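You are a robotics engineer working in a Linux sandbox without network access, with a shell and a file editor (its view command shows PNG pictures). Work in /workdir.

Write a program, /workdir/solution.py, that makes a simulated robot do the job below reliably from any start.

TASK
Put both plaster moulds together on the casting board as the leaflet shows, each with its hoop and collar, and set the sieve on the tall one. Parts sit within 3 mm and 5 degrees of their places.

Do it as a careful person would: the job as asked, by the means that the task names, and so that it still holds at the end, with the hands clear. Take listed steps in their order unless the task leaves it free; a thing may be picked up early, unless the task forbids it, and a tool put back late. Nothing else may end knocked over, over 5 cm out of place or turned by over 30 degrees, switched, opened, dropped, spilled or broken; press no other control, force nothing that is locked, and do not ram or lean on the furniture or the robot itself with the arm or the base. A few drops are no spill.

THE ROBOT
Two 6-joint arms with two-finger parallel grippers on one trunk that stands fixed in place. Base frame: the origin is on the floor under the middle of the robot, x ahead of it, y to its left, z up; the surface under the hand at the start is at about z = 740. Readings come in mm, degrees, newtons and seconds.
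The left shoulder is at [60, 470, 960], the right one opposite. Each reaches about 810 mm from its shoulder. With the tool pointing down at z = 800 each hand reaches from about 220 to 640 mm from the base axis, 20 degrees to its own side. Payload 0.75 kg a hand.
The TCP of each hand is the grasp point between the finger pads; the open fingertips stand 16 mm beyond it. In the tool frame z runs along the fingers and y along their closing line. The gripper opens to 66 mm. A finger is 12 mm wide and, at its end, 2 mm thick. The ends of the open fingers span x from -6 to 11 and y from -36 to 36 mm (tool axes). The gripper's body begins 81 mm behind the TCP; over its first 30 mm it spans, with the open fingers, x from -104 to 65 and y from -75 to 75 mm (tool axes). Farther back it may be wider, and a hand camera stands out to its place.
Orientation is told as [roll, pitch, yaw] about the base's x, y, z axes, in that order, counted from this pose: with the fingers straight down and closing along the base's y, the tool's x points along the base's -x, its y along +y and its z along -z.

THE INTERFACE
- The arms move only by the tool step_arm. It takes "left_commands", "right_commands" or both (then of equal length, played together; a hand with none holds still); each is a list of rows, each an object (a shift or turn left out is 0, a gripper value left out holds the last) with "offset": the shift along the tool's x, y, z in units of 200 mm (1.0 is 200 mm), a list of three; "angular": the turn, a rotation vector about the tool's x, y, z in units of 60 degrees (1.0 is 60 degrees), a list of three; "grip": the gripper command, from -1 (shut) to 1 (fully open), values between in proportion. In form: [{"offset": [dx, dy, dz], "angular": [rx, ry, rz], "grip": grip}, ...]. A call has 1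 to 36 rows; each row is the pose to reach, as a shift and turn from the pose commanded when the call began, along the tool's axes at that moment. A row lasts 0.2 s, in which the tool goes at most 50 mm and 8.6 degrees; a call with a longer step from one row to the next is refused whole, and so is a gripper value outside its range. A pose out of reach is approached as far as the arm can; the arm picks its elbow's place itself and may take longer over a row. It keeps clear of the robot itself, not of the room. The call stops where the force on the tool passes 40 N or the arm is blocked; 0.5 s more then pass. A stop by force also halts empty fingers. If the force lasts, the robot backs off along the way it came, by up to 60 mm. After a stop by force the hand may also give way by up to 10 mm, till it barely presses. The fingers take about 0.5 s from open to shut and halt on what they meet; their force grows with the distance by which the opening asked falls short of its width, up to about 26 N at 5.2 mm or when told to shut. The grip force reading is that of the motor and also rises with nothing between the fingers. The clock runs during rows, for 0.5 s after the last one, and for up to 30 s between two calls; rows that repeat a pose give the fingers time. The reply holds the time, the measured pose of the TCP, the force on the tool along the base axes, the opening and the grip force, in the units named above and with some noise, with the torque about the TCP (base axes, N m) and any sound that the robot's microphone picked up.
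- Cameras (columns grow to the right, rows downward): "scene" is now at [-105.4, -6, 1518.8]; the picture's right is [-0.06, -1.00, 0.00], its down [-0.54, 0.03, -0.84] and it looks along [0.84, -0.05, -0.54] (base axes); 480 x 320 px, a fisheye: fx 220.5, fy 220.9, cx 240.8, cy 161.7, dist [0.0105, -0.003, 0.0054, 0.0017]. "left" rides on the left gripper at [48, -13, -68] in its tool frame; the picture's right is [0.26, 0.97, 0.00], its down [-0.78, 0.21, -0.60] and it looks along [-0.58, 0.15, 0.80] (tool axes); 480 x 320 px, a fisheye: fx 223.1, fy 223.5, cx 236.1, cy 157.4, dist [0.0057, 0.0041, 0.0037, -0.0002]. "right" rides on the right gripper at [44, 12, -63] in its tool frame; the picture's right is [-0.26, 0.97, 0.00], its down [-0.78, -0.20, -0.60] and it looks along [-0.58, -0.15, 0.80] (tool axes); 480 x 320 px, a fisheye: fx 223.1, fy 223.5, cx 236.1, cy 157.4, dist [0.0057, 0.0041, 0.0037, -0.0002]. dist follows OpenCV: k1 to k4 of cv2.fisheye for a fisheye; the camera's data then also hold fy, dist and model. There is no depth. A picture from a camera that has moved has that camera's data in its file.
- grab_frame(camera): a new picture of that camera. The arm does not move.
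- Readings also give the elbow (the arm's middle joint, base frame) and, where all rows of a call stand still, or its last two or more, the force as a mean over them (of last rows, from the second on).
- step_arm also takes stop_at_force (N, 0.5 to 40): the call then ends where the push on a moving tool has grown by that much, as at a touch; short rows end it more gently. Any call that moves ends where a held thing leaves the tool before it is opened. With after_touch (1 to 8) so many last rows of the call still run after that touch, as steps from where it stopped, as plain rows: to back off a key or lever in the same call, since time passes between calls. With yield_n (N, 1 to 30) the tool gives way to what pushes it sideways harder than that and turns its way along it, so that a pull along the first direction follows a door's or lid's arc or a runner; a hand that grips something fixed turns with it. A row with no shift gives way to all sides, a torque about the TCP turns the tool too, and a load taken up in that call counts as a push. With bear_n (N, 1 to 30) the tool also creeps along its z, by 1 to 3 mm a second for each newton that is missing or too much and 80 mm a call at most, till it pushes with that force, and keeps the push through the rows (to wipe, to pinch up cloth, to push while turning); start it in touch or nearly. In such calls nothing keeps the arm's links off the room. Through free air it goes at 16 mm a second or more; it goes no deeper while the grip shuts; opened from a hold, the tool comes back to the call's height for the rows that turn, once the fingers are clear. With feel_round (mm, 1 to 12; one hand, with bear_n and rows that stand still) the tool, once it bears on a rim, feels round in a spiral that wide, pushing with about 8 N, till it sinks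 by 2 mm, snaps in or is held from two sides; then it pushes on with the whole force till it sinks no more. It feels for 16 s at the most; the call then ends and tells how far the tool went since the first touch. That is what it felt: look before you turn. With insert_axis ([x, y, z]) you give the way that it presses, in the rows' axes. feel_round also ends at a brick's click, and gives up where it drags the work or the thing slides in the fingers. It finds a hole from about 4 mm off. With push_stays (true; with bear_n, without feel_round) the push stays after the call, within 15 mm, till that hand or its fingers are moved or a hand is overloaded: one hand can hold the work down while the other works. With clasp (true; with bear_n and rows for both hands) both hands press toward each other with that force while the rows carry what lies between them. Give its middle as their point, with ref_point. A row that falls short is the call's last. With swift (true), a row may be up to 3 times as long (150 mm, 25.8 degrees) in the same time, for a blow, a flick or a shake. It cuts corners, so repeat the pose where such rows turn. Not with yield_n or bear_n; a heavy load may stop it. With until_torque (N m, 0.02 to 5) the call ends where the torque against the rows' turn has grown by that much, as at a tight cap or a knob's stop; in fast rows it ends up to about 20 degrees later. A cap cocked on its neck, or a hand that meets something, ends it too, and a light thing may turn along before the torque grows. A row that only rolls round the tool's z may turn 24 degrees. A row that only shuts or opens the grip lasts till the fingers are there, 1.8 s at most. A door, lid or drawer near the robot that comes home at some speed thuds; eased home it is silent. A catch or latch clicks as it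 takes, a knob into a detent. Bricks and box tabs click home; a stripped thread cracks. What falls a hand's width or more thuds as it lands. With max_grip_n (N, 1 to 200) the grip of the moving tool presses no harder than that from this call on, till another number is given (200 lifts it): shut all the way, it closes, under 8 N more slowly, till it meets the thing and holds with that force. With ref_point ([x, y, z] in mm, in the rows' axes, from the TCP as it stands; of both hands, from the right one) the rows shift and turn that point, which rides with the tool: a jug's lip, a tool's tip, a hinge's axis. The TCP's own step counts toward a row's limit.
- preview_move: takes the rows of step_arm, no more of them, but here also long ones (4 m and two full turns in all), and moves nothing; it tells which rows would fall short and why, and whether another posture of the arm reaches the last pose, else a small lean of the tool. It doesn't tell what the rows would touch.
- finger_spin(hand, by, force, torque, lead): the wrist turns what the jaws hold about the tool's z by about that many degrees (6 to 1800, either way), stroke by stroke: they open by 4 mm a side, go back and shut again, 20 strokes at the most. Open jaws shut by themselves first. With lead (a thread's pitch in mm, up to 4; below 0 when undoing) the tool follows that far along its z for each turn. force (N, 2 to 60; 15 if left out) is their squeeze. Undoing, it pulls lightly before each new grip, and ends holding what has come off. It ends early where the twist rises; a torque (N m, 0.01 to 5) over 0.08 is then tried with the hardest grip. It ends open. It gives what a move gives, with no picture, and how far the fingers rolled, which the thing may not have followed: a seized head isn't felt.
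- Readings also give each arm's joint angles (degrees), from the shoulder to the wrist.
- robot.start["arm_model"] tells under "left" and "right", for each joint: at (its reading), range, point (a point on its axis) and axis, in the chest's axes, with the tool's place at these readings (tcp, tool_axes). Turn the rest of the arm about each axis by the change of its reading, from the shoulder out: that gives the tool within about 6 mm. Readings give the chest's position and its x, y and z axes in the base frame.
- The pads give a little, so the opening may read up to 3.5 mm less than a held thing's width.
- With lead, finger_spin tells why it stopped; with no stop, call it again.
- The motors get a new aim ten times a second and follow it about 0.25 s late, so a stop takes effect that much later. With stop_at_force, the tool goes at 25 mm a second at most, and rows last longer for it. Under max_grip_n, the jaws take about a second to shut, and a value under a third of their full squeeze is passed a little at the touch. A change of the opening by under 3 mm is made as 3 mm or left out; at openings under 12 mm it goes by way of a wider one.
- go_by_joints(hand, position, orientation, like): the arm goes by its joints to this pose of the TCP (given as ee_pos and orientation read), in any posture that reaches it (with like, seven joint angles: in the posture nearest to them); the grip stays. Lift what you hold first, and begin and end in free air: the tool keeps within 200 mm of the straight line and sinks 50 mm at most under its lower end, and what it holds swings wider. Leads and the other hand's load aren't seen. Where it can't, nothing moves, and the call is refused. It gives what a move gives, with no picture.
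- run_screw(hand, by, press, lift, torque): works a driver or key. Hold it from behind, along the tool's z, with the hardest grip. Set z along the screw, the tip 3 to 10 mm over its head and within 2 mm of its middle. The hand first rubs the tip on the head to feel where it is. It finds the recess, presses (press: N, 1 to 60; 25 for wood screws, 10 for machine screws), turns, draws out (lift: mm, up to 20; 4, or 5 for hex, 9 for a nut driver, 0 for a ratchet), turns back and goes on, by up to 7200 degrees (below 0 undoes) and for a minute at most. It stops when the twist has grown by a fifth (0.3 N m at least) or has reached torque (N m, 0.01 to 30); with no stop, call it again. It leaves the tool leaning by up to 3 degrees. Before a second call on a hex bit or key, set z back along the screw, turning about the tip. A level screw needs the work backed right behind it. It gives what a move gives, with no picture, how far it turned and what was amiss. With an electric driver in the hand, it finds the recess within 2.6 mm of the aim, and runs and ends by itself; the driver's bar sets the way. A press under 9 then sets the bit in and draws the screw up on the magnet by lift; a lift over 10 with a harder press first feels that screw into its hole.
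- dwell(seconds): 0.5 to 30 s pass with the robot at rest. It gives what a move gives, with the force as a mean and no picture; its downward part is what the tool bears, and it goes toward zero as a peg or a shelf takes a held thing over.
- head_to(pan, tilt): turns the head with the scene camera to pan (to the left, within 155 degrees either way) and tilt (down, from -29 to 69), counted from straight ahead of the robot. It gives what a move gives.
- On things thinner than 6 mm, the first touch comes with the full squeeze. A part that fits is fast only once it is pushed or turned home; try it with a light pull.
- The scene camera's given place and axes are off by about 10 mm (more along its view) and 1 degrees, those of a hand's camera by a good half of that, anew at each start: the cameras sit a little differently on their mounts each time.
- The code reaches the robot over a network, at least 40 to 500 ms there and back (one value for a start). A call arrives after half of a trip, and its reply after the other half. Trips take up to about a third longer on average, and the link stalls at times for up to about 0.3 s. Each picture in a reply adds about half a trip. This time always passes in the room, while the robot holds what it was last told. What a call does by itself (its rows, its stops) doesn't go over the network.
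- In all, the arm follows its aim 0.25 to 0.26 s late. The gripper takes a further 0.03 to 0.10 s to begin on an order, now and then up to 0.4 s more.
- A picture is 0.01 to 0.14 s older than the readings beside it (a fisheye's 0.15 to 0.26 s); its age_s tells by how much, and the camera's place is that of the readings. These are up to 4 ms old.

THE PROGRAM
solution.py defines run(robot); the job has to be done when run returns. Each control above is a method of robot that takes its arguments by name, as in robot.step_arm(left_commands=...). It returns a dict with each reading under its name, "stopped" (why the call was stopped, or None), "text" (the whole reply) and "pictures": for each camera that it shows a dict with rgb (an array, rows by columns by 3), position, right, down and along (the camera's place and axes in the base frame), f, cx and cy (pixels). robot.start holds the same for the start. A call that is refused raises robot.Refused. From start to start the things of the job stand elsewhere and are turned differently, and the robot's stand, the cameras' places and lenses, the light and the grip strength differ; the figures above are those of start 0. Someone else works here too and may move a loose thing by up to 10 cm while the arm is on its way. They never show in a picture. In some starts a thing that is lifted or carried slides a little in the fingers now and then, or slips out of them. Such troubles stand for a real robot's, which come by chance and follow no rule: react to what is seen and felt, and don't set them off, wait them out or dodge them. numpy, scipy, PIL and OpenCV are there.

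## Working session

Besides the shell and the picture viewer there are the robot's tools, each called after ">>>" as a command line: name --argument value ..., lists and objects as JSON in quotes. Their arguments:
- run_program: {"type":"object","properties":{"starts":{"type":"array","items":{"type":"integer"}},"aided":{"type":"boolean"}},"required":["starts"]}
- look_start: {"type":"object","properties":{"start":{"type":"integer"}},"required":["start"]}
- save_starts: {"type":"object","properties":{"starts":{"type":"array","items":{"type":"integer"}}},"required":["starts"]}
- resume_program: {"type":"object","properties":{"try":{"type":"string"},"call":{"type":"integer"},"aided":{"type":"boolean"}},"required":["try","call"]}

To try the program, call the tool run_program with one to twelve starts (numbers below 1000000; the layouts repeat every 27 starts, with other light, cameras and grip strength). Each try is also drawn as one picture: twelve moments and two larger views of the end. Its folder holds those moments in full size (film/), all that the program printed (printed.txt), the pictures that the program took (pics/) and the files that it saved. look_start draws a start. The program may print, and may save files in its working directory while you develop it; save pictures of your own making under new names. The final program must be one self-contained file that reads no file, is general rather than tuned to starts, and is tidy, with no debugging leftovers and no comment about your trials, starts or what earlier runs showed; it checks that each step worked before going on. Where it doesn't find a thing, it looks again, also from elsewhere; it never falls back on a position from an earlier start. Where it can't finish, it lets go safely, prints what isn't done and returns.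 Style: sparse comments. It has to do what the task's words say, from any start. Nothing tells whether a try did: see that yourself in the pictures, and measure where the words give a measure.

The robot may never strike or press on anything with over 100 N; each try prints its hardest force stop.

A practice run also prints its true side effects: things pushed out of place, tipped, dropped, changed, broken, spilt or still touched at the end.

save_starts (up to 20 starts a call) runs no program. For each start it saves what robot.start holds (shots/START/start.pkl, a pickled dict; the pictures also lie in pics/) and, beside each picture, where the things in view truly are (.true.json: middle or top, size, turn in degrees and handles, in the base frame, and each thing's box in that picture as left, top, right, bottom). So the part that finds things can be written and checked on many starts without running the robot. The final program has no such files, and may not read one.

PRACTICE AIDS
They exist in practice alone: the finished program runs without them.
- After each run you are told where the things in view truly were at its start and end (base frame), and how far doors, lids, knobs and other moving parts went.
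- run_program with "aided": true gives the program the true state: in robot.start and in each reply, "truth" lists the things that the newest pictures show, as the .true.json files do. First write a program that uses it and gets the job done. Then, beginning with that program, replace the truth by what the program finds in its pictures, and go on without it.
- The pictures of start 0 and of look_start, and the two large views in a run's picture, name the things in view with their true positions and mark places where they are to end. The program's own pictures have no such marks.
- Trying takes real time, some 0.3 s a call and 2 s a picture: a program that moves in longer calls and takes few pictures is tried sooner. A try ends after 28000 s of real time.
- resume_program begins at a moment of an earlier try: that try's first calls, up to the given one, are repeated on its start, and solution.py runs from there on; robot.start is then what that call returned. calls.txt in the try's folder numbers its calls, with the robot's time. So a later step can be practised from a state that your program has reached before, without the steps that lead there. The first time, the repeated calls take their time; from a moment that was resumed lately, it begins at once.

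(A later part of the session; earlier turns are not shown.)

View /workdir/tmp/a.png

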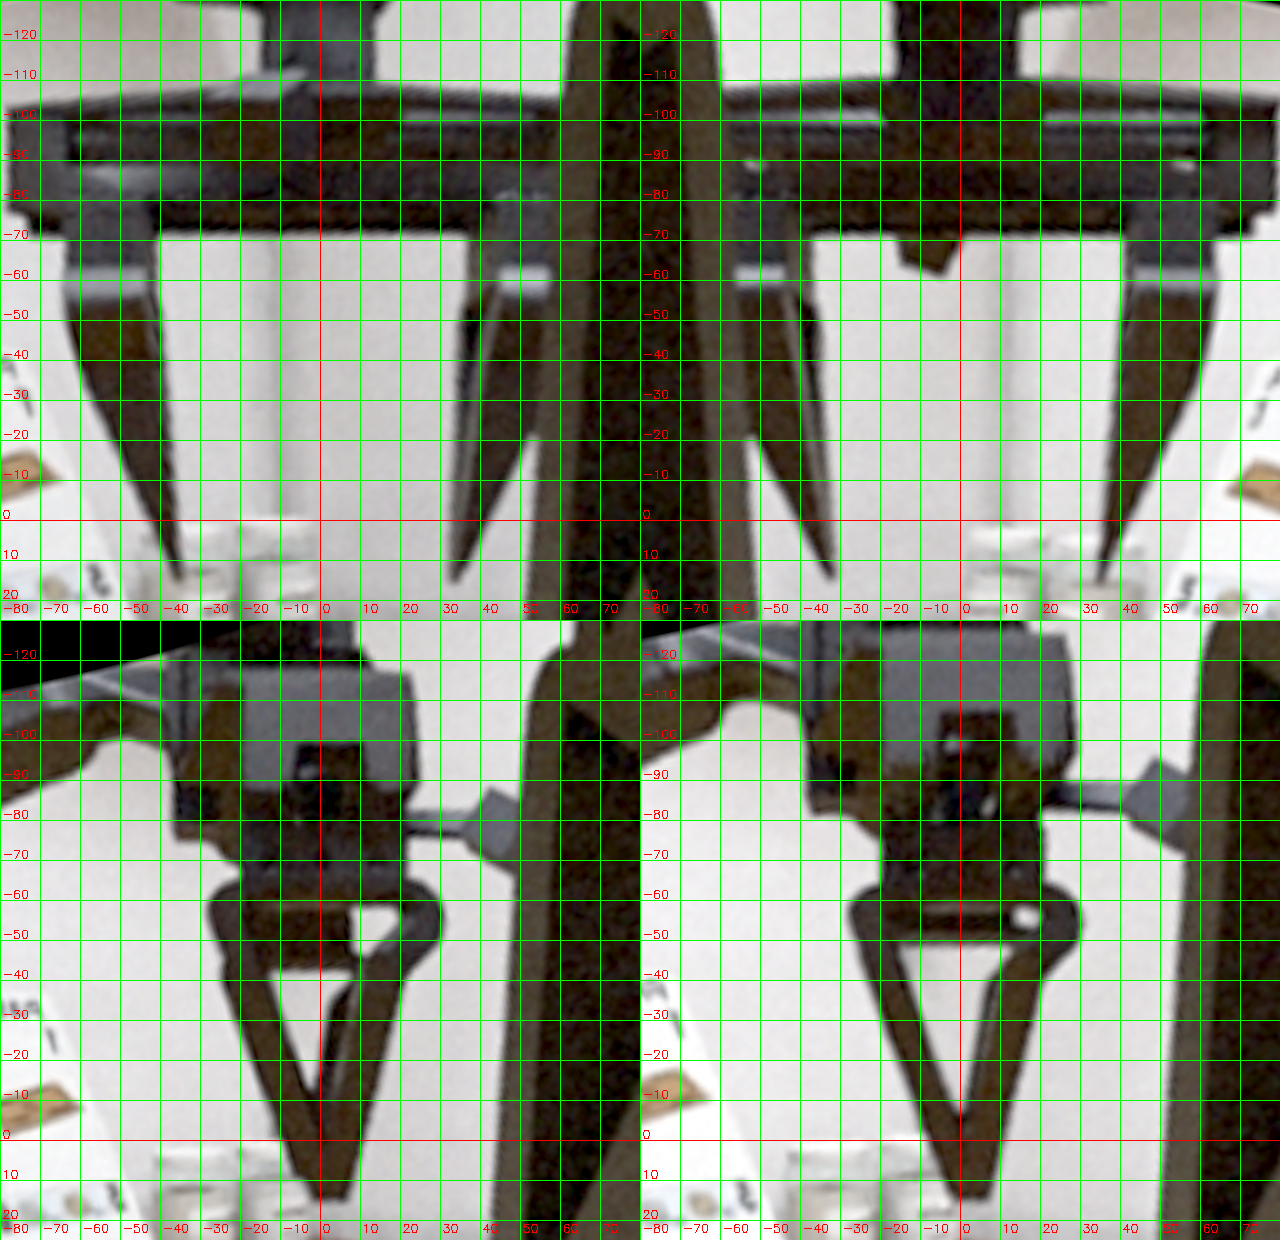

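>>> run_program --starts '[109,110,112,113,116,118,127,128]' --aided true

```text
start 109: the program ran to its end; ended at 75 s after 43 calls; force stops 0; side effects: none; picture: runs/009_start109/film.png
truly, at the start (base frame, mm): vase mould foot middle [605.0, 331.0, 756.0], turned -13.0 degrees; vase mould quarter middle [407.0, 127.0, 790.0], turned -32.0 degrees; vase mould quarter middle [468.0, 568.0, 790.0], turned 160.0 degrees; vase mould quarter middle [420.0, 287.0, 790.0], turned 31.0 degrees; vase mould quarter middle [637.0, 96.0, 790.0], turned -126.0 degrees; red hoop middle [625.0, 530.0, 748.0], turned 60.0 degrees; vase mould collar middle [414.0, 430.0, 755.0], turned 66.0 degrees; yellow slip sieve middle [523.0, -384.0, 757.0], turned 118.0 degrees; egg cup mould foot middle [449.0, -216.0, 756.0], turned 45.0 degrees; egg cup mould half middle [428.0, -396.0, 770.0], turned -151.0 degrees; egg cup mould half middle [338.0, -163.0, 770.0], turned -78.0 degrees; blue hoop middle [681.0, -356.0, 748.0], turned -78.0 degrees; egg cup mould collar middle [357.0, 40.0, 752.0], turned -154.0 degrees
truly, at the end (base frame, mm): vase mould foot middle [605.0, 331.0, 756.0], turned -13.0 degrees; vase mould quarter middle [407.0, 127.0, 790.0], turned -32.0 degrees; vase mould quarter middle [468.0, 568.0, 790.0], turned 160.0 degrees; vase mould quarter middle [420.0, 287.0, 790.0], turned 31.0 degrees; vase mould quarter middle [637.0, 96.0, 790.0], turned -126.0 degrees; red hoop middle [625.0, 530.0, 748.0], turned 60.0 degrees; vase mould collar middle [414.0, 430.0, 755.0], turned 66.0 degrees; yellow slip sieve middle [523.0, -384.0, 757.0], turned 118.0 degrees; egg cup mould foot middle [449.0, -216.0, 756.0], turned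 45.0 degrees; egg cup mould half middle [428.0, -396.0, 770.0], turned -151.0 degrees; egg cup mould half middle [338.0, -163.0, 770.0], turned -78.0 degrees; blue hoop middle [681.0, -356.0, 748.0], turned -78.0 degrees; egg cup mould collar middle [357.0, 40.0, 752.0], turned -154.0 degrees

start 110: the program ran to its end; ended at 83 s after 43 calls; force stops 0; side effects: none; picture: runs/009_start110/film.png
truly, at the start (base frame, mm): vase mould foot middle [563.0, 298.0, 756.0], turned -23.0 degrees; vase mould quarter middle [373.0, 483.0, 790.0], turned -152.0 degrees; vase mould quarter middle [298.0, 274.0, 790.0], turned -121.0 degrees; vase mould quarter middle [363.0, 74.0, 790.0], turned -158.0 degrees; vase mould quarter middle [288.0, 178.0, 790.0], turned -75.0 degrees; red hoop middle [595.0, 476.0, 748.0], turned -47.0 degrees; vase mould collar middle [404.0, 314.0, 755.0], turned -170.0 degrees; yellow slip sieve middle [610.0, -147.0, 757.0], turned -45.0 degrees; egg cup mould foot middle [573.0, -283.0, 756.0], turned 164.0 degrees; egg cup mould half middle [578.0, 86.0, 770.0], turned -61.0 degrees; egg cup mould half middle [292.0, -366.0, 770.0], turned -17.0 degrees; blue hoop middle [572.0, -451.0, 748.0], turned 75.0 degrees; egg cup mould collar middle [353.0, -201.0, 752.0], turned -27.0 degrees
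truly, at the end (base frame, mm): vase mould foot middle [563.0, 298.0, 756.0], turned -23.0 degrees; vase mould quarter middle [373.0, 483.0, 790.0], turned -152.0 degrees; vase mould quarter middle [298.0, 274.0, 790.0], turned -121.0 degrees; vase mould quarter middle [363.0, 74.0, 790.0], turned -158.0 degrees; vase mould quarter middle [288.0, 178.0, 790.0], turned -75.0 degrees; red hoop middle [595.0, 476.0, 748.0], turned -47.0 degrees; vase mould collar middle [404.0, 314.0, 755.0], turned -170.0 degrees; yellow slip sieve middle [610.0, -147.0, 757.0], turned -45.0 degrees; egg cup mould foot middle [573.0, -283.0, 756.0], turned 164.0 degrees; egg cup mould half middle [578.0, 86.0, 770.0], turned -61.0 degrees; egg cup mould half middle [292.0, -366.0, 770.0], turned -17.0 degrees; blue hoop middle [572.0, -451.0, 748.0], turned 75.0 degrees; egg cup mould collar middle [353.0, -201.0, 752.0], turned -27.0 degrees

start 112: the program ran to its end; ended at 73 s after 43 calls; force stops 0; side effects: none; picture: runs/009_start112/film.png
truly, at the start (base frame, mm): vase mould foot middle [611.0, 233.0, 756.0], turned 171.0 degrees; vase mould quarter middle [469.0, 411.0, 790.0], turned 135.0 degrees; vase mould quarter middle [377.0, 430.0, 790.0], turned 152.0 degrees; vase mould quarter middle [370.0, -161.0, 790.0], turned 86.0 degrees; vase mould quarter middle [376.0, 37.0, 790.0], turned -26.0 degrees; red hoop middle [635.0, 430.0, 748.0], turned -46.0 degrees; vase mould collar middle [418.0, 204.0, 755.0], turned 70.0 degrees; yellow slip sieve middle [364.0, -440.0, 757.0], turned -148.0 degrees; egg cup mould foot middle [619.0, -332.0, 756.0], turned -70.0 degrees; egg cup mould half middle [437.0, -286.0, 770.0], turned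 -47.0 degrees; egg cup mould half middle [335.0, -263.0, 770.0], turned 92.0 degrees; blue hoop middle [680.0, -497.0, 748.0], turned -159.0 degrees; egg cup mould collar middle [508.0, -377.0, 752.0], turned 169.0 degrees
truly, at the end (base frame, mm): vase mould foot middle [611.0, 233.0, 756.0], turned 171.0 degrees; vase mould quarter middle [469.0, 411.0, 790.0], turned 135.0 degrees; vase mould quarter middle [377.0, 430.0, 790.0], turned 152.0 degrees; vase mould quarter middle [370.0, -161.0, 790.0], turned 86.0 degrees; vase mould quarter middle [376.0, 37.0, 790.0], turned -26.0 degrees; red hoop middle [635.0, 430.0, 748.0], turned -46.0 degrees; vase mould collar middle [418.0, 204.0, 755.0], turned 70.0 degrees; yellow slip sieve middle [364.0, -440.0, 757.0], turned -148.0 degrees; egg cup mould foot middle [619.0, -332.0, 756.0], turned -70.0 degrees; egg cup mould half middle [437.0, -286.0, 770.0], turned -47.0 degrees; egg cup mould half middle [335.0, -263.0, 770.0], turned 92.0 degrees; blue hoop middle [680.0, -497.0, 748.0], turned -159.0 degrees; egg cup mould collar middle [508.0, -377.0, 752.0], turned 169.0 degrees

start 113: the program ran to its end; ended at 73 s after 43 calls; force stops 0; side effects: none; picture: runs/009_start113/film.png
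truly, at the start (base frame, mm): vase mould foot middle [648.0, 292.0, 756.0], turned -69.0 degrees; vase mould quarter middle [494.0, 474.0, 790.0], turned -107.0 degrees; vase mould quarter middle [484.0, 227.0, 790.0], turned 89.0 degrees; vase mould quarter middle [430.0, 94.0, 790.0], turned -62.0 degrees; vase mould quarter middle [399.0, 231.0, 790.0], turned -58.0 degrees; red hoop middle [622.0, 511.0, 748.0], turned -129.0 degrees; vase mould collar middle [442.0, 341.0, 755.0], turned -24.0 degrees; yellow slip sieve middle [437.0, -429.0, 757.0], turned 145.0 degrees; egg cup mould foot middle [666.0, -240.0, 756.0], turned -161.0 degrees; egg cup mould half middle [427.0, -42.0, 770.0], turned -95.0 degrees; egg cup mould half middle [459.0, -329.0, 770.0], turned 143.0 degrees; blue hoop middle [675.0, -409.0, 748.0], turned -60.0 degrees; egg cup mould collar middle [462.0, -226.0, 752.0], turned 138.0 degrees
truly, at the end (base frame, mm): vase mould foot middle [648.0, 292.0, 756.0], turned -69.0 degrees; vase mould quarter middle [494.0, 474.0, 790.0], turned -107.0 degrees; vase mould quarter middle [484.0, 227.0, 790.0], turned 89.0 degrees; vase mould quarter middle [430.0, 94.0, 790.0], turned -62.0 degrees; vase mould quarter middle [399.0, 231.0, 790.0], turned -58.0 degrees; red hoop middle [622.0, 511.0, 748.0], turned -129.0 degrees; vase mould collar middle [442.0, 341.0, 755.0], turned -24.0 degrees; yellow slip sieve middle [437.0, -429.0, 757.0], turned 145.0 degrees; egg cup mould foot middle [666.0, -240.0, 756.0], turned -161.0 degrees; egg cup mould half middle [427.0, -42.0, 770.0], turned -95.0 degrees; egg cup mould half middle [459.0, -329.0, 770.0], turned 143.0 degrees; blue hoop middle [675.0, -409.0, 748.0], turned -60.0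 degrees; egg cup mould collar middle [462.0, -226.0, 752.0], turned 138.0 degrees

start 116: the program ran to its end; ended at 83 s after 43 calls; force stops 0; side effects: none; picture: runs/009_start116/film.png
truly, at the start (base frame, mm): vase mould foot middle [664.0, 308.0, 756.0], turned 156.0 degrees; vase mould quarter middle [530.0, 444.0, 790.0], turned 176.0 degrees; vase mould quarter middle [455.0, 503.0, 790.0], turned 9.0 degrees; vase mould quarter middle [432.0, 330.0, 790.0], turned -87.0 degrees; vase mould quarter middle [431.0, 15.0, 790.0], turned -172.0 degrees; red hoop middle [721.0, 482.0, 748.0], turned 159.0 degrees; vase mould collar middle [519.0, 289.0, 755.0], turned -179.0 degrees; yellow slip sieve middle [515.0, -200.0, 757.0], turned -55.0 degrees; egg cup mould foot middle [645.0, -201.0, 756.0], turned -138.0 degrees; egg cup mould half middle [416.0, -131.0, 770.0], turned 4.0 degrees; egg cup mould half middle [515.0, -292.0, 770.0], turned 168.0 degrees; blue hoop middle [512.0, -460.0, 748.0], turned -51.0 degrees; egg cup mould collar middle [675.0, -344.0, 752.0], turned 82.0 degrees
truly, at the end (base frame, mm): vase mould foot middle [664.0, 308.0, 756.0], turned 156.0 degrees; vase mould quarter middle [530.0, 444.0, 790.0], turned 176.0 degrees; vase mould quarter middle [455.0, 503.0, 790.0], turned 9.0 degrees; vase mould quarter middle [432.0, 330.0, 790.0], turned -87.0 degrees; vase mould quarter middle [431.0, 15.0, 790.0], turned -172.0 degrees; red hoop middle [721.0, 482.0, 748.0], turned 159.0 degrees; vase mould collar middle [519.0, 289.0, 755.0], turned -179.0 degrees; yellow slip sieve middle [515.0, -200.0, 757.0], turned -55.0 degrees; egg cup mould foot middle [645.0, -201.0, 756.0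], turned -138.0 degrees; egg cup mould half middle [416.0, -131.0, 770.0], turned 4.0 degrees; egg cup mould half middle [515.0, -292.0, 770.0], turned 168.0 degrees; blue hoop middle [512.0, -460.0, 748.0], turned -51.0 degrees; egg cup mould collar middle [675.0, -344.0, 752.0], turned 82.0 degrees

start 118: the program ran to its end; ended at 78 s after 43 calls; force stops 0; side effects: none; picture: runs/009_start118/film.png
truly, at the start (base frame, mm): vase mould foot middle [582.0, 241.0, 756.0], turned 2.0 degrees; vase mould quarter middle [424.0, 393.0, 790.0], turned -41.0 degrees; vase mould quarter middle [400.0, 232.0, 790.0], turned -87.0 degrees; vase mould quarter middle [370.0, 80.0, 790.0], turned -126.0 degrees; vase mould quarter middle [319.0, -111.0, 790.0], turned 67.0 degrees; red hoop middle [491.0, 531.0, 748.0], turned -6.0 degrees; vase mould collar middle [305.0, 486.0, 755.0], turned -93.0 degrees; yellow slip sieve middle [491.0, -388.0, 757.0], turned -3.0 degrees; egg cup mould foot middle [341.0, -253.0, 756.0], turned 62.0 degrees; egg cup mould half middle [491.0, -273.0, 770.0], turned -137.0 degrees; egg cup mould half middle [295.0, -407.0, 770.0], turned -36.0 degrees; blue hoop middle [508.0, -496.0, 748.0], turned 15.0 degrees; egg cup mould collar middle [602.0, -101.0, 752.0], turned -116.0 degrees
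truly, at the end (base frame, mm): vase mould foot middle [582.0, 241.0, 756.0], turned 2.0 degrees; vase mould quarter middle [424.0, 393.0, 790.0], turned -41.0 degrees; vase mould quarter middle [400.0, 232.0, 790.0], turned -87.0 degrees; vase mould quarter middle [370.0, 80.0, 790.0], turned -126.0 degrees; vase mould quarter middle [319.0, -111.0, 790.0], turned 67.0 degrees; red hoop middle [491.0, 531.0, 748.0], turned -6.0 degrees; vase mould collar middle [305.0, 486.0, 755.0], turned -93.0 degrees; yellow slip sieve middle [491.0, -388.0, 757.0], turned -3.0 degrees; egg cup mould foot middle [341.0, -253.0, 756.0], turned 62.0 degrees; egg cup mould half middle [491.0, -273.0, 770.0], turned -137.0 degrees; egg cup mould half middle [295.0, -407.0, 770.0], turned -36.0 degrees; blue hoop middle [508.0, -496.0, 748.0], turned 15.0 degrees; egg cup mould collar middle [602.0, -101.0, 752.0], turned -116.0 degrees

start 127: the program ran to its end; ended at 66 s after 43 calls; force stops 0; side effects: none; picture: runs/009_start127/film.png
truly, at the start (base frame, mm): vase mould foot middle [575.0, 240.0, 756.0], turned -82.0 degrees; vase mould quarter middle [350.0, 411.0, 790.0], turned 99.0 degrees; vase mould quarter middle [314.0, 304.0, 790.0], turned 119.0 degrees; vase mould quarter middle [295.0, 87.0, 790.0], turned 120.0 degrees; vase mould quarter middle [306.0, -109.0, 790.0], turned 47.0 degrees; red hoop middle [604.0, 423.0, 748.0], turned -65.0 degrees; vase mould collar middle [403.0, 201.0, 755.0], turned 93.0 degrees; yellow slip sieve middle [686.0, -467.0, 757.0], turned 40.0 degrees; egg cup mould foot middle [597.0, -300.0, 756.0], turned -80.0 degrees; egg cup mould half middle [317.0, -13.0, 770.0], turned -59.0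 degrees; egg cup mould half middle [311.0, -299.0, 770.0], turned -85.0 degrees; blue hoop middle [425.0, -421.0, 748.0], turned -133.0 degrees; egg cup mould collar middle [326.0, -198.0, 752.0], turned 95.0 degrees
truly, at the end (base frame, mm): vase mould foot middle [575.0, 240.0, 756.0], turned -82.0 degrees; vase mould quarter middle [350.0, 411.0, 790.0], turned 99.0 degrees; vase mould quarter middle [314.0, 304.0, 790.0], turned 119.0 degrees; vase mould quarter middle [295.0, 87.0, 790.0], turned 120.0 degrees; vase mould quarter middle [306.0, -109.0, 790.0], turned 47.0 degrees; red hoop middle [604.0, 423.0, 748.0], turned -65.0 degrees; vase mould collar middle [403.0, 201.0, 755.0], turned 93.0 degrees; yellow slip sieve middle [686.0, -467.0, 757.0], turned 40.0 degrees; egg cup mould foot middle [597.0, -300.0, 756.0], turned -80.0 degrees; egg cup mould half middle [317.0, -13.0, 770.0], turned -59.0 degrees; egg cup mould half middle [311.0, -299.0, 770.0], turned -85.0 degrees; blue hoop middle [425.0, -421.0, 748.0], turned -133.0 degrees; egg cup mould collar middle [326.0, -198.0, 752.0], turned 95.0 degrees

start 128: the program ran to its end; ended at 78 s after 43 calls; force stops 0; side effects: none; picture: runs/009_start128/film.png
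truly, at the start (base frame, mm): vase mould foot middle [531.0, 226.0, 756.0], turned 36.0 degrees; vase mould quarter middle [403.0, 435.0, 790.0], turned -107.0 degrees; vase mould quarter middle [382.0, 320.0, 790.0], turned -174.0 degrees; vase mould quarter middle [305.0, 70.0, 790.0], turned 107.0 degrees; vase mould quarter middle [364.0, -59.0, 790.0], turned -133.0 degrees; red hoop middle [545.0, 464.0, 748.0], turned -4.0 degrees; vase mould collar middle [347.0, 212.0, 755.0], turned 3.0 degrees; yellow slip sieve middle [316.0, -457.0, 757.0], turned 10.0 degrees; egg cup mould foot middle [575.0, -323.0, 756.0], turned -76.0 degrees; egg cup mould half middle [309.0, -188.0, 770.0], turned -68.0 degrees; egg cup mould half middle [396.0, -334.0, 770.0], turned 131.0 degrees; blue hoop middle [494.0, -443.0, 748.0], turned -173.0 degrees; egg cup mould collar middle [627.0, -153.0, 752.0], turned 125.0 degrees; leaflet middle [798.0, -99.0, 873.0], turned -94.0 degrees
truly, at the end (base frame, mm): vase mould foot middle [531.0, 226.0, 756.0], turned 36.0 degrees; vase mould quarter middle [403.0, 435.0, 790.0], turned -107.0 degrees; vase mould quarter middle [382.0, 320.0, 790.0], turned -174.0 degrees; vase mould quarter middle [305.0, 70.0, 790.0], turned 107.0 degrees; vase mould quarter middle [364.0, -59.0, 790.0], turned -133.0 degrees; red hoop middle [545.0, 464.0, 748.0], turned -4.0 degrees; vase mould collar middle [347.0, 212.0, 755.0], turned 3.0 degrees; yellow slip sieve middle [316.0, -457.0, 757.0], turned 10.0 degrees; egg cup mould foot middle [575.0, -323.0, 756.0], turned -76.0 degrees; egg cup mould half middle [309.0, -188.0, 770.0], turned -68.0 degrees; egg cup mould half middle [396.0, -334.0, 770.0], turned 131.0 degrees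; blue hoop middle [494.0, -443.0, 748.0], turned -173.0 degrees; egg cup mould collar middle [627.0, -153.0, 752.0], turned 125.0 degrees
```

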